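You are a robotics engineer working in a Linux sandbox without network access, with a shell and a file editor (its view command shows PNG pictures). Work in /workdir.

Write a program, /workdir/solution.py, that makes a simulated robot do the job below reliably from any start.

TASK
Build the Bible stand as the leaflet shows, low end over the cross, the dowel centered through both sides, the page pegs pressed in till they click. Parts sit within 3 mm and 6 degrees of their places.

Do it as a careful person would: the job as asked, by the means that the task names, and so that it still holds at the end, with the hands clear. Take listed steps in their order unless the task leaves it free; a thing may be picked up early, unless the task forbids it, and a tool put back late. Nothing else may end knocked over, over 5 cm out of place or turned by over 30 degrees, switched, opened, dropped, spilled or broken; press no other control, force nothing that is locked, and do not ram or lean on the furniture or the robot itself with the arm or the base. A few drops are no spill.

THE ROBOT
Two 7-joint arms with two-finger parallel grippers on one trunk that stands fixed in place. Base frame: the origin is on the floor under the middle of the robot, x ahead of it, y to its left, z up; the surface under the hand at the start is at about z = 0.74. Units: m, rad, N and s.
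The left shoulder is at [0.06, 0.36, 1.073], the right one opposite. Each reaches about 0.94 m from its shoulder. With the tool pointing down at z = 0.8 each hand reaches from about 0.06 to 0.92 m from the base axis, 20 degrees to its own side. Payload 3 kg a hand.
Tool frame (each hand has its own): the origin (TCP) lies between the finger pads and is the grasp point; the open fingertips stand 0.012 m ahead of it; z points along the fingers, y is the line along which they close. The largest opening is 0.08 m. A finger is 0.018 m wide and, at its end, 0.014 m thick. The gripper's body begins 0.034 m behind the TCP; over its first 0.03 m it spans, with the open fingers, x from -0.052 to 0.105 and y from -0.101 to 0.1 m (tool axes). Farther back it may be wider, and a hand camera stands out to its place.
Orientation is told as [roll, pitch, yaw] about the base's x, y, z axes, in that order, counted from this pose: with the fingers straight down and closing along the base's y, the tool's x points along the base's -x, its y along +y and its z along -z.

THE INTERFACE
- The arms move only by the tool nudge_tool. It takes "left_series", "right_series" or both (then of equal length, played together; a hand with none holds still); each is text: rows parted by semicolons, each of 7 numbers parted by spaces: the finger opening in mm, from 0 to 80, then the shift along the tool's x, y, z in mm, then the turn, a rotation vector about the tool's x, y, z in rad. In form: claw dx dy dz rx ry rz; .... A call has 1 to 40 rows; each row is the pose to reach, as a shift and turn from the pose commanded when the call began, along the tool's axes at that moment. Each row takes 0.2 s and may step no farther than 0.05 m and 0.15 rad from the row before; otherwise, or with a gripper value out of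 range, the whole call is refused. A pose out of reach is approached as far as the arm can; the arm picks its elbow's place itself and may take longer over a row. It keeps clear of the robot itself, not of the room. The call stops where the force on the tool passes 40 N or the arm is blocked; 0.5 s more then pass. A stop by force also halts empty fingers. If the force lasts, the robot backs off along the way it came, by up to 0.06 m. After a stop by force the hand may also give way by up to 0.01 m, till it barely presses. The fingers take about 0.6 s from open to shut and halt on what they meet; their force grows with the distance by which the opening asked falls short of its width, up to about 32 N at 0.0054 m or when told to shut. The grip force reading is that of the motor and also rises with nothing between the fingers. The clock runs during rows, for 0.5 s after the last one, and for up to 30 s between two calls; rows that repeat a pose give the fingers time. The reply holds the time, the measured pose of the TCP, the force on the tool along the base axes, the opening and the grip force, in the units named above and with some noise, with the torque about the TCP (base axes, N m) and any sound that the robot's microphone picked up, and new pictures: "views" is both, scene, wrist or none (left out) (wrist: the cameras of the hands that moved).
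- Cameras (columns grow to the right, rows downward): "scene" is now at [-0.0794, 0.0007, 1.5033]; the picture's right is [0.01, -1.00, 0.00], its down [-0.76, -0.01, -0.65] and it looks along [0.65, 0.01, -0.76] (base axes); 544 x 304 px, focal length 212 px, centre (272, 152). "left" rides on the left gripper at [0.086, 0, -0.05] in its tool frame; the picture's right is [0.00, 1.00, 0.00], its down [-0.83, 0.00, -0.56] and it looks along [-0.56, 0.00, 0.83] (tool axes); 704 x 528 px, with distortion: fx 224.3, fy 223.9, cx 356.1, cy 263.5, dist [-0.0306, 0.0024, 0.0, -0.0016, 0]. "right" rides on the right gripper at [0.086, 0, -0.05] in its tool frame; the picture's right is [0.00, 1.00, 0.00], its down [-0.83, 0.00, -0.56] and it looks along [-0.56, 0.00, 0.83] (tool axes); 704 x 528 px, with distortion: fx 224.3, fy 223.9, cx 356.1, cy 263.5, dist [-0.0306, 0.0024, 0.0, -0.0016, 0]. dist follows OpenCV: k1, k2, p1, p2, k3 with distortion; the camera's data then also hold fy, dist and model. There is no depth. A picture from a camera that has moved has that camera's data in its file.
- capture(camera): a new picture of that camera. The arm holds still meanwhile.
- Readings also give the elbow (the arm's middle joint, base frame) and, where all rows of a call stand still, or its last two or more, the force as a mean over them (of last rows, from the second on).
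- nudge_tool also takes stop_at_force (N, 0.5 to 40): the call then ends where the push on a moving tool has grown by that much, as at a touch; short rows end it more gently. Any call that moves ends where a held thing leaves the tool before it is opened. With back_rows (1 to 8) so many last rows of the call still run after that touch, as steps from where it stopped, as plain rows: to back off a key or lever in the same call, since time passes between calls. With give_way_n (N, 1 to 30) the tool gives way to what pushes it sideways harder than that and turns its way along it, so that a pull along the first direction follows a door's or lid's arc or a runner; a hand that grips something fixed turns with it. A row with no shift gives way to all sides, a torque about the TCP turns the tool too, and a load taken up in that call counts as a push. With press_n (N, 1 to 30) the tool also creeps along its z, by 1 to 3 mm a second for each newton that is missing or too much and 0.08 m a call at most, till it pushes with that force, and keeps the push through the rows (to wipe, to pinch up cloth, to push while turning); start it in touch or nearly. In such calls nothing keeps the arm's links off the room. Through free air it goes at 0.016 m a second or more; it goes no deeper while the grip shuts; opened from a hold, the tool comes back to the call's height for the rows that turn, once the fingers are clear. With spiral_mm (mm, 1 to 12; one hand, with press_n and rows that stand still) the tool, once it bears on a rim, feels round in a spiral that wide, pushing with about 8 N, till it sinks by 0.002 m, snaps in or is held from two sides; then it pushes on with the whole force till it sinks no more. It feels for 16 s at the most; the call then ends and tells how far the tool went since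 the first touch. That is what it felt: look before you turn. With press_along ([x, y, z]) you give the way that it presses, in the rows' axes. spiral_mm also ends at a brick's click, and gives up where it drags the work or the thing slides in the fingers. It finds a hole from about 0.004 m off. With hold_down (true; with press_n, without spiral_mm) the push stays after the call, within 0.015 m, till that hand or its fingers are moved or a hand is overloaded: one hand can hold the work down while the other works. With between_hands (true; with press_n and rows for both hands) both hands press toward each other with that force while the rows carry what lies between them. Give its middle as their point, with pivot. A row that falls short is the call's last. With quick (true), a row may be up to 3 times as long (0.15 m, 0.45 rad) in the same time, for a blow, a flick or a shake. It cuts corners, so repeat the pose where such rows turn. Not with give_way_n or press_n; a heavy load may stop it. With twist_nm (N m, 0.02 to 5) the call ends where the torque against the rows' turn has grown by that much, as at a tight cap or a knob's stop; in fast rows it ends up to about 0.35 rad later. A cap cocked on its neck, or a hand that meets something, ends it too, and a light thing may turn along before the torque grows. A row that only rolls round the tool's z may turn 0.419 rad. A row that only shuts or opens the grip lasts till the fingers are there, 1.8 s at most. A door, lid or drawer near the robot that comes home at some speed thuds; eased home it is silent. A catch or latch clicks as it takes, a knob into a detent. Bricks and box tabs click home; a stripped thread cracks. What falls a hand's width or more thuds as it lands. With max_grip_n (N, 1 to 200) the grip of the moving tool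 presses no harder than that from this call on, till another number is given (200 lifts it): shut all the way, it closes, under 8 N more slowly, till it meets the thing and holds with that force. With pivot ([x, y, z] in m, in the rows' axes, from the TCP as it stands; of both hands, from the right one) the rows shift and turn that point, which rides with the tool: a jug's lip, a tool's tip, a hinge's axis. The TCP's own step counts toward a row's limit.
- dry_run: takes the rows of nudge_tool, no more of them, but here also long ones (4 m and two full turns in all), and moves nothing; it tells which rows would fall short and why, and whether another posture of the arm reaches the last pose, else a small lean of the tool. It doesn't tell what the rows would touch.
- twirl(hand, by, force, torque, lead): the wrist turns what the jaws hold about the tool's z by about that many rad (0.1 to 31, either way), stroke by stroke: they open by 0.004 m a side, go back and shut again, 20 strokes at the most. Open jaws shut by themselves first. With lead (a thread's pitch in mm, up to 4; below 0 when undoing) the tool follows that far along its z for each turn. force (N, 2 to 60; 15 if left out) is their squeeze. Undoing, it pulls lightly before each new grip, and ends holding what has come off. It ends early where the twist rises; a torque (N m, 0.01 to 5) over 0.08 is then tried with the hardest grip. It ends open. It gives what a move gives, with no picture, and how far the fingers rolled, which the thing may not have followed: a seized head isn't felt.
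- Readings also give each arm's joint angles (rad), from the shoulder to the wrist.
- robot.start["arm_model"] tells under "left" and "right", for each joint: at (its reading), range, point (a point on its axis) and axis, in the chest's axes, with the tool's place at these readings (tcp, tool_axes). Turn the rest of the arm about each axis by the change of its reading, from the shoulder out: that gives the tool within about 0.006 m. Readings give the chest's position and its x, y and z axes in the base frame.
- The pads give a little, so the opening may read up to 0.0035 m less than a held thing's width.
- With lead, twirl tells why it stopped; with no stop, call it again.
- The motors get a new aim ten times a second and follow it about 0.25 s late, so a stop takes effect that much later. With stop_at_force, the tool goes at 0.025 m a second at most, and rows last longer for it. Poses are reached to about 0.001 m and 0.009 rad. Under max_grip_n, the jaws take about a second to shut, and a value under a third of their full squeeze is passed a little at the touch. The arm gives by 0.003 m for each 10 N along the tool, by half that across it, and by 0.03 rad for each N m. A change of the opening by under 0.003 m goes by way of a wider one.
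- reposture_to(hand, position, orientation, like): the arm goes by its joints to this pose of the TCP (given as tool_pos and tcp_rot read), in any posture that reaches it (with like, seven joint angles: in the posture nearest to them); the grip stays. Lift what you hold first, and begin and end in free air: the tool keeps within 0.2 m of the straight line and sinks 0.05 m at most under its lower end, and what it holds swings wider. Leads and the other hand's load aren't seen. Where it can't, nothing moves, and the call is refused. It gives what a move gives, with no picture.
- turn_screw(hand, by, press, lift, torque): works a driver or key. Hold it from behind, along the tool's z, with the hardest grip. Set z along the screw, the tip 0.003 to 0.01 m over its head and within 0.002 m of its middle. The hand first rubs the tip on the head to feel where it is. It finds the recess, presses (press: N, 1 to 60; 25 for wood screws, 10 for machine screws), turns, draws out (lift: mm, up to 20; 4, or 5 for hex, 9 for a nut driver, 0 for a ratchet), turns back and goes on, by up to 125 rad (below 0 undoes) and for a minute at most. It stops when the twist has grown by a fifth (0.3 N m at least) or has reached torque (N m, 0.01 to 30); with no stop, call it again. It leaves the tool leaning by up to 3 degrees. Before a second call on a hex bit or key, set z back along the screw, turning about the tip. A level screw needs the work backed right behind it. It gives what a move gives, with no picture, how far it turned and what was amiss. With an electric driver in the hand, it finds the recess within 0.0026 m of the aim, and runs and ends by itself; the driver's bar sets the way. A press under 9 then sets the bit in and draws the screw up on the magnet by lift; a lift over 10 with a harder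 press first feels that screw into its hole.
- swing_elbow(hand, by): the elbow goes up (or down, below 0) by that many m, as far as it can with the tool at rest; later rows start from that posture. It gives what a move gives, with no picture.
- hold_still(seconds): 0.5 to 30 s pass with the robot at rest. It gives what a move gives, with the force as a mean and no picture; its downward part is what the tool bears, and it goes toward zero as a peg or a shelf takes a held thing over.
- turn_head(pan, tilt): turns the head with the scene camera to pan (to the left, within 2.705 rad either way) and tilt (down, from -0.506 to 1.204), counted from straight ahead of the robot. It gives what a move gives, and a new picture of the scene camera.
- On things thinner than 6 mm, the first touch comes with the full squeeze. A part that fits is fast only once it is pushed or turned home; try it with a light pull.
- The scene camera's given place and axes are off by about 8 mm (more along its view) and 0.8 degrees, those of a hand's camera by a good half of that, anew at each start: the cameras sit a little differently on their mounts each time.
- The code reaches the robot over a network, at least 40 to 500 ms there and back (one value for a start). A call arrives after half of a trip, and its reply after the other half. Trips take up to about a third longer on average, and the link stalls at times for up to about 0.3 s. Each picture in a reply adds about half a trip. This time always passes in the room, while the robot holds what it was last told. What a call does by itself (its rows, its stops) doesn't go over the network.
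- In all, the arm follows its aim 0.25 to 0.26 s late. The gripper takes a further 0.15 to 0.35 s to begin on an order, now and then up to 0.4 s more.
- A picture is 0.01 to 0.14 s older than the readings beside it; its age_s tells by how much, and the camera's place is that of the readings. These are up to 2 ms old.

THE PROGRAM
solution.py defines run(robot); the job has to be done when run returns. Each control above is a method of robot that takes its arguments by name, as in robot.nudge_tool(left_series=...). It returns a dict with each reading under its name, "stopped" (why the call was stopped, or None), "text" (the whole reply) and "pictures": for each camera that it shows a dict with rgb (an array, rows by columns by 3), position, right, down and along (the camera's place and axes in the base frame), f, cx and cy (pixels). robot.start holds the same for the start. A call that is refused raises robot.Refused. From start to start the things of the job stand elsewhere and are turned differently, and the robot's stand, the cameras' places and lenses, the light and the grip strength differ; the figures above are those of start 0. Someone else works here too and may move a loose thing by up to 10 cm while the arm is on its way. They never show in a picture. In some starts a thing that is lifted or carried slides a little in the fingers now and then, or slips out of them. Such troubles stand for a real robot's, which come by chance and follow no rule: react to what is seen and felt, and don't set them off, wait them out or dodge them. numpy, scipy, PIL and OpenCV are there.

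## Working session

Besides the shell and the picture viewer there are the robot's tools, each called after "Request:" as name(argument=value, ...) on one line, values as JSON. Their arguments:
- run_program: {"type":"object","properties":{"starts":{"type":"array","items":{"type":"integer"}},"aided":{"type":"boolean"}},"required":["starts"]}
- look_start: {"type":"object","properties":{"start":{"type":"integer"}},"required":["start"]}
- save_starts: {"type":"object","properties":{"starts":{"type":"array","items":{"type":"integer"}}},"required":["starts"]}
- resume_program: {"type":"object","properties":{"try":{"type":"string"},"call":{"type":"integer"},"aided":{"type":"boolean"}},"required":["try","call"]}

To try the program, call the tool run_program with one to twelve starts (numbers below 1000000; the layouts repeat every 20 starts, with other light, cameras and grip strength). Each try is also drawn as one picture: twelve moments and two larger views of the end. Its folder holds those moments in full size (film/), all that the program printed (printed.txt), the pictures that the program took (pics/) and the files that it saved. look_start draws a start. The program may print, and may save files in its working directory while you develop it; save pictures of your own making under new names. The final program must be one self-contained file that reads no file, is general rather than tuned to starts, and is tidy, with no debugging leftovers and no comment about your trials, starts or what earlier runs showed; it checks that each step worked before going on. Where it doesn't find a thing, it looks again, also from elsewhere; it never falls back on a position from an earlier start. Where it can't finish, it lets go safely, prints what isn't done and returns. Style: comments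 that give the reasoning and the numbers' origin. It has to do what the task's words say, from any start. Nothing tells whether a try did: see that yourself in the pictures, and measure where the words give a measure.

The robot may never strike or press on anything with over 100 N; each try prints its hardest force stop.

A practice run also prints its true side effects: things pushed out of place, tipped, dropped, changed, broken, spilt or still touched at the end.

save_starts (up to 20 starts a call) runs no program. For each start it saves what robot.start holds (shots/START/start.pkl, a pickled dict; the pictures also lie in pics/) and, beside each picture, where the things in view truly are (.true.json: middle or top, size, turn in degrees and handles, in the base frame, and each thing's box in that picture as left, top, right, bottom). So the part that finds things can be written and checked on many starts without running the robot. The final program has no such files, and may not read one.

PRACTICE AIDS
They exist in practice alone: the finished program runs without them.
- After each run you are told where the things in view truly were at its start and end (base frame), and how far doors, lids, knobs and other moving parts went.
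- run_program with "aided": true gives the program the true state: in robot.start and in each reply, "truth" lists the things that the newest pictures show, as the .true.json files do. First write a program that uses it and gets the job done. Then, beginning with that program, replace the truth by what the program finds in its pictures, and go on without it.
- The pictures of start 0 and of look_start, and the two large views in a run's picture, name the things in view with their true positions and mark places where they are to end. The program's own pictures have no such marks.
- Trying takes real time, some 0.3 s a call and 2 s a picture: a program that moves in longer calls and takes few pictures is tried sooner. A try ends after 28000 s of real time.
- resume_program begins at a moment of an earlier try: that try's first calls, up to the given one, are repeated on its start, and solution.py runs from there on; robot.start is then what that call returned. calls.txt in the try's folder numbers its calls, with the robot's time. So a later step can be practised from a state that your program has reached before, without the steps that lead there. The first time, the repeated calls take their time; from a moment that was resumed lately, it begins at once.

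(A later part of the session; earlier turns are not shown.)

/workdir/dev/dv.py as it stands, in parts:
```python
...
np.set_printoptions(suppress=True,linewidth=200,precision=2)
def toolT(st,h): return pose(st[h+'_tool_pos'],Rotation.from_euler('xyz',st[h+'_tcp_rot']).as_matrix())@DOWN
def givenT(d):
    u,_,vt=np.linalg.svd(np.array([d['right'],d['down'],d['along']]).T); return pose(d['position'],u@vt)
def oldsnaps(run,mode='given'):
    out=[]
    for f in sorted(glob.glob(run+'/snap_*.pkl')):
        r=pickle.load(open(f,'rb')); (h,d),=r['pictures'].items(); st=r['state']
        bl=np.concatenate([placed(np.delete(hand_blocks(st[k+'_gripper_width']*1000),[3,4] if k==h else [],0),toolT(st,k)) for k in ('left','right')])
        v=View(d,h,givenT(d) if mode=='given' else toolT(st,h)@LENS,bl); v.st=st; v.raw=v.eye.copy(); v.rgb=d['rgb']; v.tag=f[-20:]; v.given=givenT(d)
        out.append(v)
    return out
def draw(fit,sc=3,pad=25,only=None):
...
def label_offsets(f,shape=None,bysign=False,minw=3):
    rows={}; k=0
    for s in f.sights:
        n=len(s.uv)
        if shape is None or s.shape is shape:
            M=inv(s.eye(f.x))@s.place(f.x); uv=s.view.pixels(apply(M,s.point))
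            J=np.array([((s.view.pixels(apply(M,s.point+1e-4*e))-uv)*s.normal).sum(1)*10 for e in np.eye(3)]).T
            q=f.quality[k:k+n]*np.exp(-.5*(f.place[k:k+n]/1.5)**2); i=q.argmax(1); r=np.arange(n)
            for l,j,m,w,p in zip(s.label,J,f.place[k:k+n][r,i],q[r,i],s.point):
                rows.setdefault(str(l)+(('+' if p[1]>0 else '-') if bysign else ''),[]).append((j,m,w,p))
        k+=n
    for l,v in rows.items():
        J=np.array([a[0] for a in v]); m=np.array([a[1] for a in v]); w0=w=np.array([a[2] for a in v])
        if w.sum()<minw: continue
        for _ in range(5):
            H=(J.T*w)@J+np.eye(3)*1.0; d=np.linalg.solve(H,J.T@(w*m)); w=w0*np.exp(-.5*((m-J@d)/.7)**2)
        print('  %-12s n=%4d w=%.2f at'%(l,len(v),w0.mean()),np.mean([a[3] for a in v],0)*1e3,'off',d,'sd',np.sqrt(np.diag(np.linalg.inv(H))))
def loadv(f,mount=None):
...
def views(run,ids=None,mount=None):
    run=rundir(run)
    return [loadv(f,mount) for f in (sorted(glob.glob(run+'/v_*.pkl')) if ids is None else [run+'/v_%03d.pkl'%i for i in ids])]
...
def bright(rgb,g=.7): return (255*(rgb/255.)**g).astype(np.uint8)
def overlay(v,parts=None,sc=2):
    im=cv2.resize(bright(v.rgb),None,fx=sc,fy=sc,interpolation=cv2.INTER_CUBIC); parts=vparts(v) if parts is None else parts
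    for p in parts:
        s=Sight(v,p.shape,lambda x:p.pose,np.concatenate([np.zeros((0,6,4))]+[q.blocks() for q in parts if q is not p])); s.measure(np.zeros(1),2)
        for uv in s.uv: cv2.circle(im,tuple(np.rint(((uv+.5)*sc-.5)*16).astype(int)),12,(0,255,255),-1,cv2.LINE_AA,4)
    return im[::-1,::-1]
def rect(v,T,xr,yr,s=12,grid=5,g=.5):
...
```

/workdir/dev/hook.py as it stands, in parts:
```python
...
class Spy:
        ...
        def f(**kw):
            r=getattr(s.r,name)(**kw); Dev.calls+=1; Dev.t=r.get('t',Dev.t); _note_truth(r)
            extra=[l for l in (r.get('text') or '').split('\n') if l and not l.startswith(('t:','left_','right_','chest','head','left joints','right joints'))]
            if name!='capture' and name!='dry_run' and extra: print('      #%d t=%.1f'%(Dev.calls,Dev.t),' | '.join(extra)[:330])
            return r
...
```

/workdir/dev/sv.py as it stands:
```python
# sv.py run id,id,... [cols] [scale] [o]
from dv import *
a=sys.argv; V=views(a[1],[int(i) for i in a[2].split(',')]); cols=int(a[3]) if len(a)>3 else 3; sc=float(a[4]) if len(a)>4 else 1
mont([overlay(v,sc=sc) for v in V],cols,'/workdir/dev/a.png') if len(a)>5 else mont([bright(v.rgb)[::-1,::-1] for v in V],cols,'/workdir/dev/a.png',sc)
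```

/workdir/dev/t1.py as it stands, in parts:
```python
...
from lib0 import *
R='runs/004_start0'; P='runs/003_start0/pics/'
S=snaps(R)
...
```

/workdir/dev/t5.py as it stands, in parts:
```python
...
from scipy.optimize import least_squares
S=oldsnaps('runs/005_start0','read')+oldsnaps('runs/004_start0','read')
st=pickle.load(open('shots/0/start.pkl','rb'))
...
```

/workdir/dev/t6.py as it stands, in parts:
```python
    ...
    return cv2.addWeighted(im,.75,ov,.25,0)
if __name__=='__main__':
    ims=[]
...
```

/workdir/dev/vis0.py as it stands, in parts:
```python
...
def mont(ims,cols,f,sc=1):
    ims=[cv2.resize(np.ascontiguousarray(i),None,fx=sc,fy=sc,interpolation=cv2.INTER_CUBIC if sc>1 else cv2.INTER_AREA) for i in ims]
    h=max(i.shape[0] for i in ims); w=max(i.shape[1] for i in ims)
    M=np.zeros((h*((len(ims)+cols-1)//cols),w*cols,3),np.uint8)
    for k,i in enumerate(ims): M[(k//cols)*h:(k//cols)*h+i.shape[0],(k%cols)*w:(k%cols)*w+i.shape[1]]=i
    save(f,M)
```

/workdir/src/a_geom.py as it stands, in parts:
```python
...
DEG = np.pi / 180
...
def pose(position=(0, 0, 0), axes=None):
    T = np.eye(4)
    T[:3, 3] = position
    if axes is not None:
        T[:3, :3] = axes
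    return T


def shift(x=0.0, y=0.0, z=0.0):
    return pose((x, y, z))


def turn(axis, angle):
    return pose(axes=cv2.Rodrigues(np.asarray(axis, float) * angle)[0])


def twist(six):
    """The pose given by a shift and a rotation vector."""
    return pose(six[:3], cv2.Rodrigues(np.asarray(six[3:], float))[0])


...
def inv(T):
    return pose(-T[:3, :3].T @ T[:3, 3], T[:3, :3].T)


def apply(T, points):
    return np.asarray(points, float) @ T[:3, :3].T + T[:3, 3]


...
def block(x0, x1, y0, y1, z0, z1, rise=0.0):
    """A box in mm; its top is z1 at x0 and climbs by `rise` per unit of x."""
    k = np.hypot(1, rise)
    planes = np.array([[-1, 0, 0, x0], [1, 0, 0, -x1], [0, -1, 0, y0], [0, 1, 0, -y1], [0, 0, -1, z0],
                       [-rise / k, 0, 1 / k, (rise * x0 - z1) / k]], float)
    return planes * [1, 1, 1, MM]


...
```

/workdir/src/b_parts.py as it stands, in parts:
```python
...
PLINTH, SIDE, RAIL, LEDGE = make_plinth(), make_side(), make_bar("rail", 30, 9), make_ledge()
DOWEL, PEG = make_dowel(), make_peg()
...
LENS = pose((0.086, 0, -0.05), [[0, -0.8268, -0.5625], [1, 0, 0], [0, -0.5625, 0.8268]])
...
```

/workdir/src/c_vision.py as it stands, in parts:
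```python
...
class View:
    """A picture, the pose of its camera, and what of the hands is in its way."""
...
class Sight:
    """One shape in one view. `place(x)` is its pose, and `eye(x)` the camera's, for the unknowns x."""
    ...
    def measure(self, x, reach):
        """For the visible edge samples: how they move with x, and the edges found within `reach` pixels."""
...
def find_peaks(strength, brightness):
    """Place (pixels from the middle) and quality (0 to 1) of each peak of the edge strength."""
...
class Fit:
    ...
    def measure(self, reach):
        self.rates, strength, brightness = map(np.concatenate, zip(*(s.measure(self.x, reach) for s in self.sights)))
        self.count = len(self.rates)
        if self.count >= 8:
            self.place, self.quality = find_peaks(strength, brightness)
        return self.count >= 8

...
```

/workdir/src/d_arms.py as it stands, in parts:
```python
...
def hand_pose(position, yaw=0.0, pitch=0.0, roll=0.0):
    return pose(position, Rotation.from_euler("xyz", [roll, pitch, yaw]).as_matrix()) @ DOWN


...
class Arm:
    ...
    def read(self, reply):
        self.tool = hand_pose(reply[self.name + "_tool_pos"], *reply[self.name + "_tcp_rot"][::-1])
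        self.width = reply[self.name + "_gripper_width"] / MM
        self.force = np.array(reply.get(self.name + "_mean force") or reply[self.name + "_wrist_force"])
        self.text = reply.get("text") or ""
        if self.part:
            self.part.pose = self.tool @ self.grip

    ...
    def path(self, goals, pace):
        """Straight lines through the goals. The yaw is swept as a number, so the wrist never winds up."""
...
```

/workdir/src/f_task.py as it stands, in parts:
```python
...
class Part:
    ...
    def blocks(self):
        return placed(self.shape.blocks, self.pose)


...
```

```bash
cd /workdir && ls src dev runs | tr '\n' ' ' && grep -n "locate\|settle\|slide\|NOTE" runs/009_start0/printed.txt | cut -c1-200 | head -30 && python3 dev/sv.py 9 13,14 2 1.3 o
```

```text
dev: a.png b.png build.sh c.png c0.npy c0.pkl dv.py e1.py e2.py e3.py e4.py hook.py lib0.py m_left.png m_right.png show.py sv.py t1.py t2.py t3.py t4.py t5.py t6.py tab.py vis0.py x1.py x2.py  runs: 002_start1 003_start0 004_start0 005_start0 006_start0 007_start0 008_start0 009_start0  src: a_geom.py b_parts.py c_vision.py d_arms.py f_task.py 1:  locate #12 plinth+0 v[1, 2, 3, 4] sup 0.78 n 1816 x [-0.22 -0.18 -1.51] [ 0.23  0.2  -0.06] sd [0.11 0.07 0.11] at [635.78  -7.19 760.49] [0.23 0.2  0.94]
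2:  locate #12 side+0 v[1, 2, 3, 4] sup 0.67 n 1355 x [ 0.14 -0.02 -1.28] [ 0.06 -0.02 -0.48] sd [0.11 0.14 0.1 ] at [ 553.14 -157.99  757.22] [ 0.06 -0.02 13.52]
3:  locate #12 side+0 v[1, 2, 3, 4] sup 0.72 n 1002 x [ 0.41 -0.06 -1.28] [ 0.09 -0.04 -0.32] sd [0.12 0.3  0.1 ] at [ 562.42 -194.96  757.22] [ 0.09 -0.04 13.68]
4:  locate #12 rail+0 v[1, 2, 3, 4] sup 0.67 n 729 x [-0.07 -0.25 -0.41] [ 0.15 -0.01 -0.39] sd [0.15 0.12 0.15] at [601.92 189.75 774.59] [ 0.15 -0.01 -1.39]
5:  locate #12 rail+0 v[1, 2, 3, 4] sup 0.77 n 572 x [-0.4  -0.35 -0.51] [ 0.15 -0.05 -0.32] sd [0.18 0.14 0.15] at [602.6  223.66 774.49] [ 0.15 -0.05 -1.32]
6:  locate #12 rail+0 v[1, 2, 3, 4] sup 0.81 n 584 x [ 0.48 -0.34 -0.47] [ 0.22 -0.09 -0.34] sd [0.17 0.14 0.15] at [603.48 257.66 774.53] [ 0.22 -0.09 -1.34]
7:  locate #12 ledge+0 v[1, 2, 3, 4] sup 0.58 n 797 x [ 0.61 -0.34 -0.52] [ 0.08  0.14 -0.33] sd [0.14 0.16 0.14] at [604.61 291.65 798.48] [ 0.08  0.14 -1.33]
8:  locate #12 dowel+0 v[1, 2, 3, 4] sup 0.71 n 540 x [0.93 1.75 0.38] [0.22 0.15 0.  ] sd [0.18 0.43 0.24] at [497.92  74.39 755.25] [-89.78   0.     0.85]
9:  locate #12 peg+0 v[1, 2, 3, 4] sup 0.80 n 167 x [-0.42  0.55 -0.51] [-0.    0.02 -0.  ] sd [0.16 0.21 0.45] at [436.58   0.55 749.49] [-0.    0.02 -0.  ]
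10:  locate #12 peg+0 v[1, 2, 3, 4] sup 0.80 n 186 x [ 0.59  0.07 -0.48] [ 0.02 -0.01 -0.  ] sd [0.15 0.25 0.41] at [442.59 129.07 749.52] [ 0.02 -0.01 -0.  ]
12:  locate #14 side+0 v[5] sup 0.73 n 222 x [ 0.9  -1.07 -0.16] [-0.59 -0.29 -0.36] sd [0.29 0.52 0.2 ] at [ 554.26 -158.82  757.06] [-0.53 -0.31 13.16]
13:  locate #16 side+0 v[5, 6] sup 0.65 n 430 x [ 0.24  0.34 -0.02] [ 0.33 -0.17  0.29] sd [0.15 0.28 0.1 ] at [ 554.41 -158.43  757.04] [-0.2  -0.48 13.45]
14:    settle #19 calls=3 miss [ 0.24 -0.34 -0.13] [2.91 0.05 1.51]
15:    slide #20 asked [ 19.79   5.13 -34.16] went [ 18.8   5.2 -35. ] stop False F [ 0.09 -0.31 -0.19] w 17.7
16:    settle #23 calls=3 miss [-0.59  0.07 -0.04] [2.91 0.05 1.51]
18:  locate #28 plinth+0 v[7] sup 0.75 n 299 x [ 0.84 -0.93 -0.22] [ 0.04  0.07 -0.25] sd [0.09 0.1  0.1 ] at [636.63  -8.11 760.27] [0.03 0.07 0.69]
19:  locate #28 side+0 v[7] sup 0.65 n 138 x [-0.   -0.07  0.44] [ 0.12 -0.12  0.01] sd [0.09 0.25 0.1 ] at [634.78  58.29 824.04] [ 0.12 -0.2   0.99]
20:  locate #30 plinth+0 v[8] sup 0.86 n 318 x [ 0.11 -0.06  0.14] [0.01 0.03 0.16] sd [0.08 0.09 0.07] at [636.75  -8.17 760.41] [0.05 0.1  0.84]
21:  locate #30 side+0 v[8] sup 0.38 n 144 x [-0.14 -0.14 -1.06] [ 0.09  0.22 -0.04] sd [0.23 0.15 0.11] at [635.61  57.03 778.49] [0.21 0.14 0.38]
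22:    settle #31 calls=1 miss [-0.07  0.06  1.1 ] [1.39 4.43 1.09]
23:    slide #32 asked [-0.   -0.   -8.06] went [ 0.   0.2 -8.2] stop False F [ 1.45  0.52 -0.16] w 8.7
25:    slide #33 asked [ -0.    -0.   -12.36] went [ 0.2 -0.2 -2.5] stop True F [0.6 0.2 0.1] w 8.7
26:  NOTE #33 seated part in seat frame [0.32 0.07 5.88] [-0.04  0.14 -0.15] F [0.6 0.2 0.1]
29:  locate #37 side+0 v[9] sup 0.73 n 233 x [ 0.73  0.29 -0.1 ] [ 0.17 -0.3   0.12] sd [0.3  0.43 0.21] at [ 563.06 -194.5   757.12] [ 0.25 -0.35 13.8 ]
30:  locate #39 side+0 v[9, 10] sup 0.69 n 453 x [ 0.13 -0.18  0.04] [-0.08  0.03 -0.06] sd [0.14 0.26 0.1 ] at [ 563.23 -194.64  757.16] [ 0.17 -0.31 13.74]
31:    settle #40 calls=1 miss [-0.29 -0.06 -0.15] [ 3.32 -1.95 -2.79]
32:    slide #41 asked [ 20.3    4.96 -34.14] went [ 20.8   3.9 -35. ] stop False F [-0.27  0.14 -0.21] w 17.7
33:    settle #43 calls=2 miss [0.6  0.04 0.14] [ 3.32 -1.95 -2.79]
35:  locate #48 plinth+1 v[11] sup 0.68 n 447 x [-0.31  1.45  0.49] [0.01 0.02 0.06] sd [0.07 0.07 0.07] at [636.42  -6.73 760.91] [0.06 0.12 0.9 ]
36:  locate #48 side+0 v[11] sup 0.67 n 138 x [-0.37  0.18  0.49] [0.16 0.36 0.08] sd [0.09 0.25 0.09] at [637.87 -74.33 824.41] [0.36 0.45 0.88]
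```

View /workdir/dev/a.png

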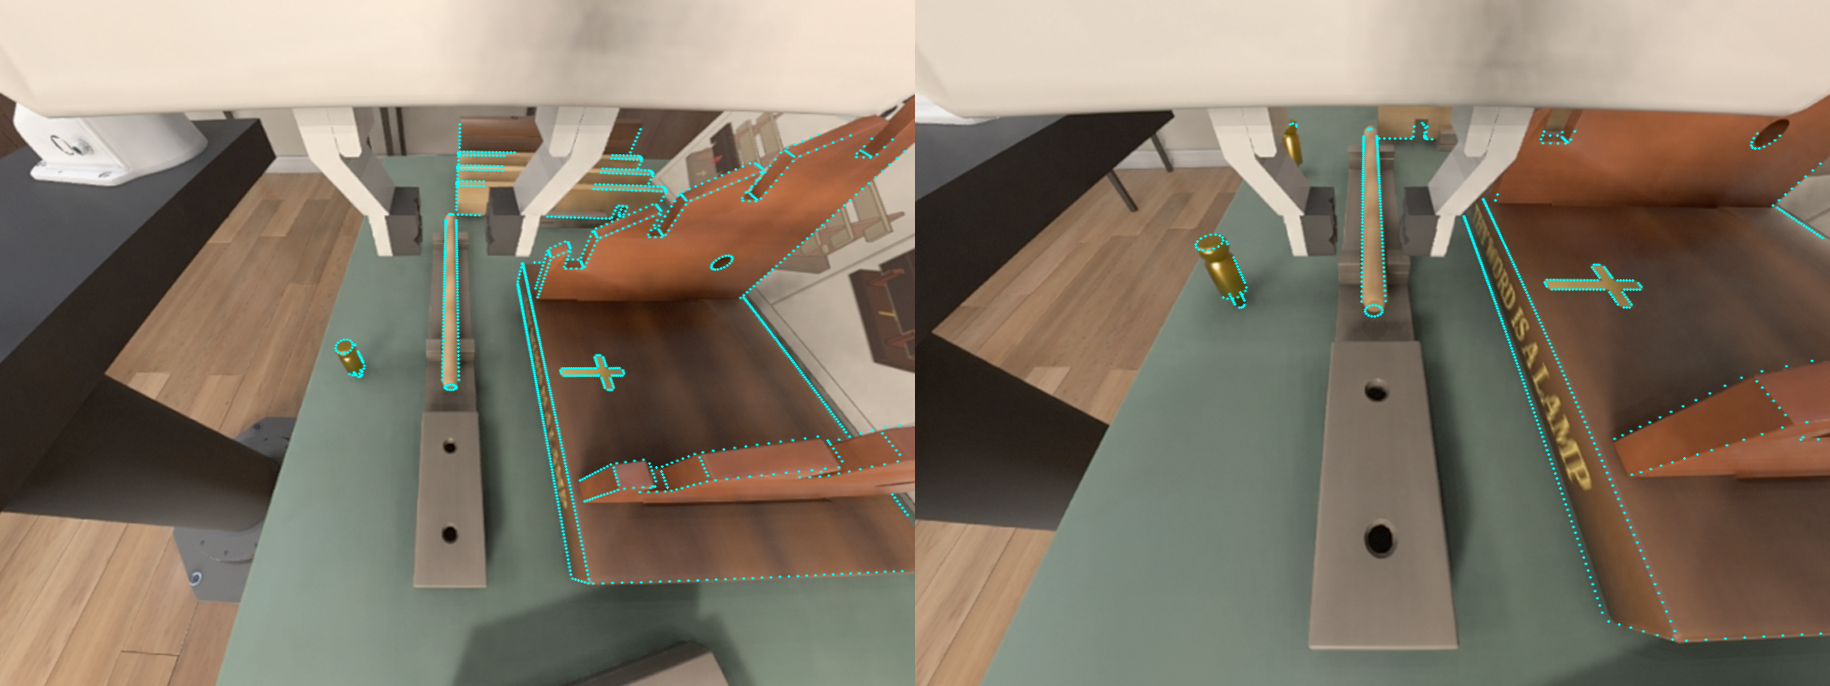

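```bash
cd /workdir && python3 - <<'EOF'
p='dev/dv.py'; s=open(p).read()
s=s.replace("""v=View(d,h,givenT(d) if mode=='given' else toolT(st,h)@LENS,bl); v.st=st; v.raw=v.eye.copy(); v.rgb=d['rgb']; v.tag=f[-20:]; v.given=givenT(d)
        out.append(v)
""","""v=View(d,givenT(d),np.eye(4),bl); v.st=st; v.hand=h; v.off=v.nominal[:3,3]-(toolT(st,h)@LENS)[:3,3]; v.tag=f[-20:]
        out.append(v)
    for v in out:
        v.nominal=shift(*-np.mean([u.off for u in out if u.hand==v.hand],0))@v.nominal; v.eye=v.nominal@M0[v.hand]
""")
s=s.replace("def toolT(","M0={'left':twist(np.array([3.4,-4.3,-5.9,-0.6,-1.3,7.3])*1e-3),'right':twist(np.array([0.6,-1.1,-6.7,-9.2,0.6,0.0])*1e-3)}\ndef toolT(",1)
open(p,'w').write(s)
EOF
cat > dev/t7.py <<'EOF'
from dv import *
import collections
A=oldsnaps('runs/005_start0'); B=oldsnaps('runs/003_start0'); C=views(7,range(1,17),M0)
P={'plinth':Part(PLINTH,shift(.636,-.0072,.7605)@turn(Z,.87*DEG)),'s1':Part(SIDE,shift(.5532,-.158,.7572)@turn(Z,13.55*DEG)),'s2':Part(SIDE,shift(.5623,-.195,.7572)@turn(Z,13.6*DEG)),
 'r1':Part(RAIL,shift(.6018,.1897,.7747)@turn(Z,-1.36*DEG)),'r2':Part(RAIL,shift(.6026,.2237,.7747)@turn(Z,-1.33*DEG)),'r3':Part(RAIL,shift(.6034,.2577,.7747)@turn(Z,-1.33*DEG)),
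 'l':Part(LEDGE,shift(.6042,.2917,.7987)@turn(Z,-1.33*DEG)),'d':Part(DOWEL,shift(.4975,.0744,.7565)@turn(Z,.86*DEG)@turn(X,-np.pi/2))}
floor=[[block(-2000,2000,-2000,2000,0,742)]]
def edges_abs(part,V,maxd=.26,group=lambda l,p:l+('+' if p[1]>0 else '-'),reach=3):
    rows=collections.defaultdict(list); oth=np.concatenate([q.blocks() for q in P.values() if q is not part]+floor)
    for v in V:
        s=Sight(v,part.shape,lambda x:part.pose@shift(*x),oth); r,st,br=s.measure(np.zeros(3),reach)
        if not len(r): continue
        pl,q=find_peaks(st,br); q=q*np.exp(-.5*(pl/2.0)**2); i=q.argmax(1); k=np.arange(len(r))
        d=np.linalg.norm(apply(part.pose,s.point)-v.eye[:3,3],axis=1)
        for l,p,j,m,w,dd in zip(s.label,s.point,r*1e-3,pl[k,i],q[k,i],d):
            if dd<maxd: rows[group(str(l),p)].append((j,m,w,p))
    for l in sorted(rows):
        v=rows[l]; J,m,w0,p=map(np.array,zip(*v)); w=w0
        if w.sum()<6: continue
        for _ in range(8):
            H=(J.T*w)@J+np.eye(3)*.5; d=np.linalg.solve(H,J.T@(w*m)); w=w0*np.exp(-.5*((m-J@d)/.6)**2)
        print('  %-12s n=%4d w=%.2f'%(l,len(v),w.mean()),'model',p.mean(0)*1e3,'off',d,'sd',np.sqrt(np.diag(np.linalg.inv(H))))
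if __name__=='__main__':
    print('plinth'); edges_abs(P['plinth'],A+B+C)
EOF
python3 dev/t7.py
```

```text
Traceback (most recent call last):
  File "/workdir/dev/t7.py", line 3, in <module>
    A=oldsnaps('runs/005_start0'); B=oldsnaps('runs/003_start0'); C=views(7,range(1,17),M0)
                                     ~~~~~~~~^^^^^^^^^^^^^^^^^^^
  File "/workdir/dev/dv.py", line 13, in oldsnaps
    r=pickle.load(open(f,'rb')); (h,d),=r['pictures'].items(); st=r['state']
                                                                  ~^^^^^^^^^
KeyError: 'state'
```

```bash
cd /workdir && sed -i "s/B=oldsnaps('runs\/003_start0');/B=oldsnaps('runs\/004_start0')[:6];/" dev/t7.py && python3 dev/t7.py
```

```text
plinth
  c2+          n= 358 w=0.76 model [80.   37.94  0.  ] off [-0.03 -0.   -0.16] sd [0.11 1.41 0.13]
  c2-          n= 432 w=0.72 model [ 80.   -41.14   0.  ] off [-0.58 -0.   -0.02] sd [0.1  1.41 0.11]
  c3+          n=1085 w=0.61 model [-80.   49.3   0. ] off [ 0.19 -0.   -0.07] sd [0.03 1.41 0.08]
  c3-          n=1299 w=0.64 model [-80.   -50.58   0.  ] off [ 0.05 -0.    0.71] sd [0.03 1.41 0.06]
  cross0+      n= 272 w=0.74 model [-59.25   2.6    0.  ] off [-0.    0.13 -0.1 ] sd [1.41 0.06 0.17]
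  cross1+      n= 102 w=0.79 model [-47.5   7.3   0. ] off [-0.11  0.    1.27] sd [0.11 1.41 0.25]
  cross10-     n= 273 w=0.86 model [-59.24  -2.6    0.  ] off [-0.    0.18  1.42] sd [1.41 0.06 0.15]
  cross11+     n=  17 w=0.88 model [-71.    1.1   0. ] off [ 0.2  -0.    1.14] sd [0.24 1.41 0.45]
  cross11-     n=  34 w=0.87 model [-71.    -0.55   0.  ] off [ 0.19 -0.    1.3 ] sd [0.17 1.41 0.34]
  cross2+      n=  48 w=0.80 model [-44.9  12.    0. ] off [-0.   -0.2   0.56] sd [1.41 0.15 0.44]
  cross3+      n=  99 w=0.82 model [-42.3    7.24   0.  ] off [-0.14  0.    1.36] sd [0.11 1.41 0.26]
  cross4+      n=  97 w=0.79 model [-37.77   2.6    0.  ] off [0.   0.16 1.3 ] sd [1.41 0.1  0.38]
  cross5+      n=  14 w=0.76 model [-33.    1.1   0. ] off [-0.51 -0.    0.6 ] sd [0.3  1.41 0.69]
  cross5-      n=  28 w=0.78 model [-33.    -0.55   0.  ] off [-0.53 -0.    0.81] sd [0.21 1.41 0.5 ]
  cross6-      n=  99 w=0.77 model [-37.73  -2.6    0.  ] off [0.   0.14 0.91] sd [1.41 0.1  0.36]
  cross7-      n= 102 w=0.79 model [-42.3  -7.3   0. ] off [-0.18 -0.    1.21] sd [0.11 1.41 0.26]
  cross8-      n=  52 w=0.81 model [-44.92 -12.     0.  ] off [-0.    0.53  1.15] sd [1.41 0.14 0.36]
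  cross9-      n= 103 w=0.84 model [-47.5   -7.33   0.  ] off [-0.19 -0.    1.43] sd [0.11 1.41 0.22]
  e2+          n= 401 w=0.59 model [-18.6 100.    0. ] off [-0.   -0.06 -0.48] sd [1.41 0.06 0.14]
  e2-          n= 474 w=0.55 model [ -19.47 -100.      0.  ] off [-0.    0.75  0.29] sd [1.41 0.07 0.12]
  e3+          n=  30 w=0.54 model [-80.   100.    -8.21] off [ 0.68 -0.74  0.  ] sd [0.31 0.29 1.41]
  e3-          n=  32 w=0.51 model [ -80.   -100.     -8.62] off [0.82 0.45 0.  ] sd [0.26 0.22 1.41]
  slot+65_0+   n= 354 w=0.60 model [-1.89 59.9   0.  ] off [-0.    0.28  0.64] sd [1.41 0.08 0.16]
  slot+65_1+   n=  17 w=0.87 model [45.6  64.15  0.  ] off [ 0.02 -0.    0.03] sd [0.35 1.41 0.58]
  slot+65_2+   n= 336 w=0.64 model [-4.51 70.1   0.  ] off [ 0.   -0.25  0.24] sd [1.41 0.09 0.23]
  slot+65_3+   n=  48 w=0.70 model [-45.6  65.    0. ] off [-0.2   0.    0.58] sd [0.18 1.41 0.38]
  slot-65_0-   n= 399 w=0.81 model [ -3.25 -70.1    0.  ] off [-0.    0.13  0.71] sd [1.41 0.06 0.11]
  slot-65_1-   n=  27 w=0.78 model [ 45.6 -65.    0. ] off [-0.32 -0.    0.05] sd [0.32 1.41 0.51]
  slot-65_2-   n= 405 w=0.80 model [ -1.81 -59.9    0.  ] off [ 0.   -0.07  0.81] sd [1.41 0.06 0.12]
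  slot-65_3-   n=  51 w=0.64 model [-45.6 -65.    0. ] off [-0.35 -0.    0.86] sd [0.19 1.41 0.3 ]
```

```bash
cd /workdir && cat > dev/t8.py <<'EOF'
from dv import *
def crop(v,x0,y0,x1,y1,sc,ov=False):
    im=overlay(v,sc=sc) if ov else cv2.resize(bright(v.rgb,.6)[::-1,::-1],None,fx=sc,fy=sc,interpolation=cv2.INTER_CUBIC)
    return im[int(y0*sc):int(y1*sc),int(x0*sc):int(x1*sc)]
if __name__=='__main__':
    a,b,c=views(9,[7,8,12]); d=views(8,[1])[0]
    mont([crop(b,200,80,680,440,2),crop(c,20,80,500,440,2),crop(d,384,60,704,300,3),crop(a,200,80,680,440,2)],2,'dev/a.png')
EOF
python3 dev/t8.py; sed -n '/^def crop/,/return im/p' dev/t8.py >> dev/dv.py
```

```text
(no output)
```

View /workdir/dev/a.png

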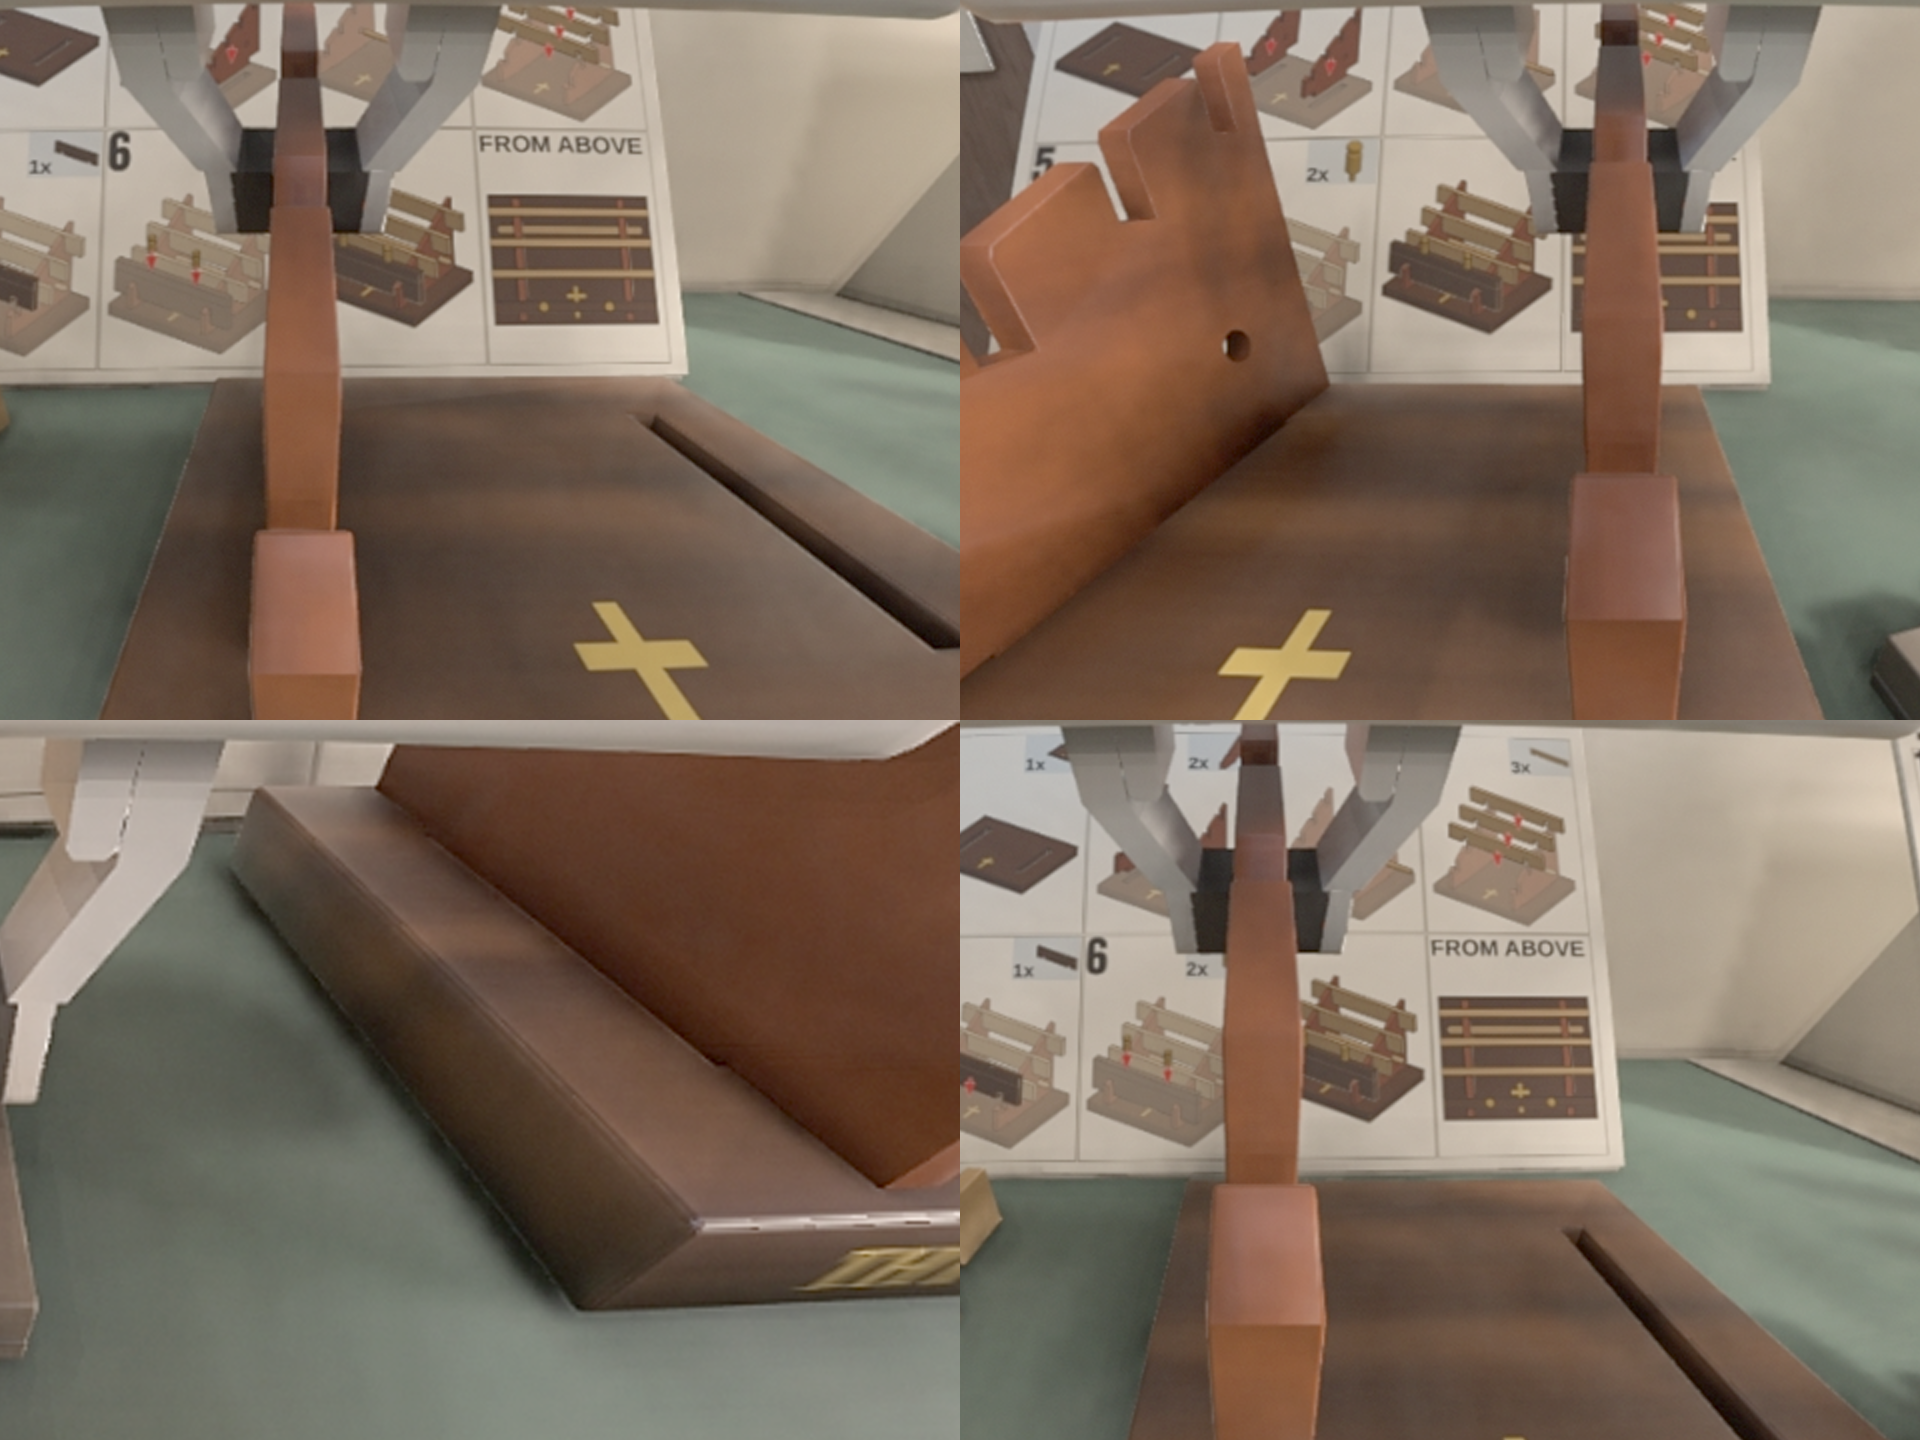

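```bash
cd /workdir && cat > dev/t9.py <<'EOF'
from t7 import *
D=views(9,[5,6],M0)
print('side1'); edges_abs(P['s1'],A+B+C+D,.3,lambda l,p:l)
print('side2'); edges_abs(P['s2'],A+B+C+D+views(9,[9,10],M0),.3,lambda l,p:l)
EOF
python3 dev/t9.py; python3 - <<'EOF'
import sys; sys.path.insert(0,'/workdir/dev')
from dv import *
S=oldsnaps('/workdir/runs/004_start0')
ims=[]
for k in (9,10,11):
    v=S[k]; T=toolT(v.st,'right'); 
    side=T@inv(hand_pose((.008,0,.0625),pitch=-31*DEG))
    if k in(10,): ims.append(rect(v,side@pose((0,.0045,0),np.c_[X,Z,-Y]),(-85,85),(-20,132),s=8,grid=10,g=.6))
mont(ims,1,'/workdir/dev/a.png')
EOF
```

```text
side1
  c10          n= 132 w=0.51 model [ 52.9   -0.   112.74] off [-0.79  0.    0.1 ] sd [0.12 1.41 0.13]
  c11          n= 143 w=0.40 model [25.1   0.09 96.06] off [0.51 0.   0.37] sd [0.11 1.41 0.16]
  c12          n=  91 w=0.64 model [25.1   0.09 74.5 ] off [-0.05 -0.    0.47] sd [0.13 1.41 0.24]
  c13          n=  42 w=0.61 model [14.9   0.23 74.5 ] off [ 0.26  0.   -0.66] sd [0.2  1.41 0.61]
  c14          n= 144 w=0.74 model [14.9  -0.   89.94] off [-0.76  0.    0.02] sd [0.08 1.41 0.1 ]
  c15          n= 162 w=0.49 model [-12.9   -0.    73.26] off [0.27 0.   0.63] sd [0.08 1.41 0.15]
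  c16          n=  57 w=0.67 model [-12.9    0.33  51.7 ] off [-0.42 -0.    0.28] sd [0.17 1.41 0.42]
  c17          n=  78 w=0.39 model [-23.1    0.23  51.7 ] off [-0.57 -0.   -0.85] sd [0.21 1.41 0.37]
  c18          n= 152 w=0.76 model [-23.1    0.03  67.14] off [-0.7  0.   0.1] sd [0.08 1.41 0.09]
  c19          n= 144 w=0.43 model [-51.4    0.12  50.16] off [0.13 0.   0.39] sd [0.12 1.41 0.19]
  c20          n=  58 w=0.52 model [-51.4    0.14  27.7 ] off [ 0.92 -0.   -1.58] sd [0.28 1.41 0.4 ]
  c21          n=  59 w=0.60 model [-64.6    0.23  27.7 ] off [ 0.74 -0.    0.95] sd [0.21 1.41 0.32]
  c22          n= 133 w=0.72 model [-64.6    0.02  42.24] off [-0.58 -0.    0.01] sd [0.06 1.41 0.08]
  c23          n= 126 w=0.55 model [-75.  -0.  36.] off [-0.07  0.    0.46] sd [0.1  1.41 0.16]
  c3           n=  21 w=0.23 model [ 45.     0.26 -13.5 ] off [-0.49  0.    0.25] sd [0.49 1.41 1.34]
  c5           n=  12 w=0.75 model [75. -0.  0.] off [-0.44  0.   -0.11] sd [0.4  1.41 1.38]
  c6           n= 120 w=0.76 model [ 75.     0.03 126.  ] off [-0.18  0.    0.43] sd [0.11 1.41 0.13]
  c7           n= 148 w=0.56 model [ 63.1    0.03 118.86] off [ 0.35 -0.    0.17] sd [0.12 1.41 0.12]
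  c8           n=  88 w=0.61 model [63.1   0.16 97.3 ] off [-0.12  0.    0.95] sd [0.13 1.41 0.25]
  c9           n=  28 w=0.48 model [52.9   0.56 97.3 ] off [0.12 0.   0.67] sd [0.18 1.41 0.78]
  e0           n= 157 w=0.85 model [-59.4    3.93   0.  ] off [-0.    0.23  1.01] sd [1.41 0.11 0.17]
  e1           n=  67 w=0.39 model [-45.     3.96  -6.72] off [ 0.39  0.11 -0.  ] sd [0.21 0.26 1.41]
  e10          n= 499 w=0.78 model [ 38.91   0.21 104.35] off [-0.14 -0.14  0.24] sd [1.21 0.05 0.73]
  e11          n= 243 w=0.74 model [25.1   0.72 86.16] off [-0.21 -0.14  0.  ] sd [0.07 0.1  1.41]
  e12          n= 101 w=0.51 model [20.25  1.11 74.5 ] off [-0.   -0.25  0.77] sd [1.41 0.15 0.19]
  e13          n= 107 w=0.58 model [14.9   2.82 82.22] off [ 0.17 -0.02 -0.  ] sd [0.09 0.17 1.41]
  e14          n= 550 w=0.79 model [ 0.81  0.1  81.48] off [-0.1  -0.15  0.17] sd [1.21 0.04 0.73]
  e15          n= 231 w=0.76 model [-12.9    1.27  63.47] off [-0.14 -0.16  0.  ] sd [0.06 0.08 1.41]
  e16          n= 101 w=0.57 model [-18.18   0.58  51.7 ] off [-0.   -0.25  0.69] sd [1.41 0.14 0.18]
  e17          n= 133 w=0.63 model [-23.1    2.13  59.42] off [ 0.1   0.08 -0.  ] sd [0.08 0.14 1.41]
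  e18          n= 541 w=0.81 model [-37.15   0.16  58.71] off [-0.07 -0.12  0.12] sd [1.21 0.04 0.73]
  e19          n= 228 w=0.78 model [-51.4    1.14  39.2 ] off [-0.14 -0.15  0.  ] sd [0.08 0.05 1.41]
  e2           n= 479 w=0.39 model [ -0.18   4.5  -13.5 ] off [-0.   -1.75 -2.56] sd [1.41 0.14 0.24]
  e20          n= 109 w=0.65 model [-57.95   0.21  27.7 ] off [ 0.   -0.21  0.53] sd [1.41 0.11 0.2 ]
  e21          n= 119 w=0.71 model [-64.6    0.87  35.21] off [ 0.18  0.2  -0.  ] sd [0.12 0.14 1.41]
  e22          n= 174 w=0.73 model [-69.76   0.1   39.15] off [-0.06 -0.11  0.1 ] sd [1.21 0.05 0.73]
  e23          n= 310 w=0.79 model [-75.     1.71  19.05] off [ 0.24 -0.07  0.  ] sd [0.08 0.03 1.41]
  e3           n=  63 w=0.26 model [45.    4.07 -6.94] off [ 0.06 -0.34 -0.  ] sd [0.26 0.44 1.41]
  e4           n= 150 w=0.74 model [60.   4.5  0. ] off [-0.    0.03  0.76] sd [1.41 0.16 0.27]
  e5           n= 779 w=0.85 model [75.    3.41 66.04] off [-0.08 -0.24 -0.  ] sd [0.03 0.06 1.41]
  e6           n= 234 w=0.73 model [ 68.94   0.15 122.36] off [-0.15 -0.19  0.25] sd [1.21 0.07 0.73]
  e7           n= 261 w=0.71 model [ 63.1    0.47 108.87] off [-0.18 -0.07 -0.  ] sd [0.07 0.09 1.41]
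  e8           n=  82 w=0.40 model [58.31  1.54 97.3 ] off [-0.   -0.3   0.75] sd [1.41 0.16 0.21]
  e9           n= 100 w=0.60 model [ 52.9    3.06 105.11] off [ 0.12 -0.08 -0.  ] sd [0.11 0.16 1.41]
  hole         n= 391 w=0.65 model [35.95  4.04 33.44] off [0.17 0.12 0.91] sd [0.08 0.09 0.14]
side2
  c0           n=  30 w=0.40 model [-75.  -0.   0.] off [ 0.57 -0.    0.29] sd [0.55 1.41 1.26]
  c10          n=  96 w=0.59 model [ 52.9   -0.   112.74] off [-0.14 -0.   -0.3 ] sd [0.13 1.41 0.14]
  c11          n= 123 w=0.50 model [25.1  -0.06 96.06] off [ 0.76  0.   -0.43] sd [0.13 1.41 0.15]
  c12          n=  71 w=0.61 model [25.1   0.48 74.5 ] off [-0.18 -0.    0.14] sd [0.15 1.41 0.33]
  c13          n=  33 w=0.38 model [14.9   0.67 74.5 ] off [ 0.63  0.   -0.07] sd [0.2  1.41 0.83]
  c14          n= 129 w=0.51 model [14.9   0.04 89.94] off [-0.44  0.   -0.1 ] sd [0.13 1.41 0.13]
  c15          n= 116 w=0.32 model [-12.9    0.04  73.26] off [-0.15 -0.   -0.1 ] sd [0.13 1.41 0.22]
  c16          n=  68 w=0.58 model [-12.9    0.46  51.7 ] off [-0.72 -0.    1.07] sd [0.16 1.41 0.25]
  c17          n=  45 w=0.34 model [-23.1    0.36  51.7 ] off [-0.42 -0.   -1.41] sd [0.26 1.41 0.82]
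  c18          n= 120 w=0.52 model [-23.1   -0.    67.14] off [-0.89  0.    0.08] sd [0.13 1.41 0.08]
  c19          n= 120 w=0.43 model [-51.4   -0.    50.16] off [-0.01  0.   -0.15] sd [0.1  1.41 0.16]
  c2           n=  21 w=0.10 model [-45.     1.17 -13.5 ] off [-0.46  0.   -0.33] sd [0.82 1.41 1.17]
  c20          n=  61 w=0.63 model [-51.4    0.05  27.7 ] off [0.16 0.   0.53] sd [0.22 1.41 0.29]
  c21          n=  48 w=0.65 model [-64.6    0.23  27.7 ] off [0.66 0.   0.75] sd [0.22 1.41 0.6 ]
  c22          n= 110 w=0.42 model [-64.6    0.04  42.24] off [-0.77 -0.    0.03] sd [0.1  1.41 0.12]
  c23          n= 105 w=0.69 model [-75.     0.05  36.  ] off [ 0.03 -0.    1.  ] sd [0.07 1.41 0.14]
  c6           n=  79 w=0.77 model [ 75.     0.04 126.  ] off [-0.23 -0.    0.43] sd [0.12 1.41 0.14]
  c7           n=  84 w=0.57 model [ 63.1   -0.   118.86] off [ 0.31 -0.    0.27] sd [0.15 1.41 0.14]
  c8           n=  62 w=0.70 model [63.1  0.1 97.3] off [0.15 0.   0.35] sd [0.25 1.41 0.61]
  c9           n=  12 w=0.56 model [52.9  0.4 97.3] off [ 0.54 -0.   -0.37] sd [0.26 1.41 0.97]
  e0           n= 108 w=0.67 model [-59.78   3.67   0.  ] off [-0.    0.11  0.93] sd [1.41 0.13 0.41]
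  e1           n=  44 w=0.43 model [-45.     3.68  -6.75] off [-0.03 -0.12 -0.  ] sd [0.35 0.22 1.41]
  e10          n= 373 w=0.73 model [ 38.43  -0.06 104.06] off [-0.15 -0.11  0.25] sd [1.21 0.05 0.73]
  e11          n= 216 w=0.74 model [25.1   0.75 86.15] off [-0.29 -0.02  0.  ] sd [0.07 0.1  1.41]
  e12          n=  82 w=0.54 model [20.13  1.76 74.5 ] off [0.   0.37 0.92] sd [1.41 0.16 0.2 ]
  e13          n= 110 w=0.57 model [14.9   3.52 82.42] off [ 0.21 -0.23  0.  ] sd [0.11 0.17 1.41]
  e14          n= 443 w=0.73 model [ 1.29  0.13 81.77] off [-0.15  0.03  0.25] sd [1.21 0.05 0.73]
  e15          n= 183 w=0.68 model [-12.9    1.55  63.17] off [-0.33 -0.04  0.  ] sd [0.09 0.08 1.41]
  e16          n=  78 w=0.52 model [-17.91   1.62  51.7 ] off [-0.    0.25  0.72] sd [1.41 0.18 0.25]
  e17          n=  94 w=0.63 model [-23.1    3.16  59.49] off [-0.25  0.11  0.  ] sd [0.12 0.12 1.41]
  e18          n= 440 w=0.70 model [-37.25   0.    58.65] off [-0.08 -0.07  0.13] sd [1.21 0.05 0.73]
  e19          n= 199 w=0.59 model [-51.4    0.79  39.44] off [-0.3  -0.02 -0.  ] sd [0.09 0.07 1.41]
  e2           n= 260 w=0.18 model [ -3.8    3.46 -13.5 ] off [-0.    0.31  0.94] sd [1.41 0.11 0.39]
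  e20          n= 106 w=0.52 model [-57.84   0.93  27.7 ] off [ 0.   -0.04  0.41] sd [1.41 0.13 0.22]
  e21          n= 112 w=0.65 model [-64.6    1.85  34.94] off [-0.12  0.19  0.  ] sd [0.11 0.1  1.41]
  e22          n= 143 w=0.66 model [-69.72   0.09  39.17] off [-0.07  0.02  0.11] sd [1.21 0.08 0.74]
  e23          n= 287 w=0.65 model [-75.     1.11  19.23] off [ 0.02  0.1  -0.  ] sd [0.05 0.05 1.41]
  e3           n=  31 w=0.46 model [45.    3.34 -6.58] off [-0.15 -0.67 -0.  ] sd [0.42 0.3  1.41]
  e4           n=  78 w=0.85 model [60.65  3.35  0.  ] off [-0.   -0.15  1.18] sd [1.41 0.14 0.41]
  e5           n= 526 w=0.83 model [75.    2.5  63.66] off [-0.35 -0.2  -0.  ] sd [0.05 0.05 1.41]
  e6           n= 142 w=0.65 model [ 69.1    0.06 122.46] off [-0.13 -0.08  0.21] sd [1.21 0.08 0.73]
  e7           n= 169 w=0.64 model [ 63.1    0.61 108.7 ] off [-0.4  -0.02  0.  ] sd [0.08 0.11 1.41]
  e8           n=  62 w=0.51 model [58.35  1.31 97.3 ] off [-0.    0.02  0.72] sd [1.41 0.19 0.27]
  e9           n=  73 w=0.59 model [ 52.9    2.65 105.19] off [-0.11  0.32  0.  ] sd [0.11 0.19 1.41]
  hole         n= 262 w=0.58 model [35.78  3.23 33.59] off [-0.14  0.02  0.83] sd [0.2  0.08 0.22]
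```

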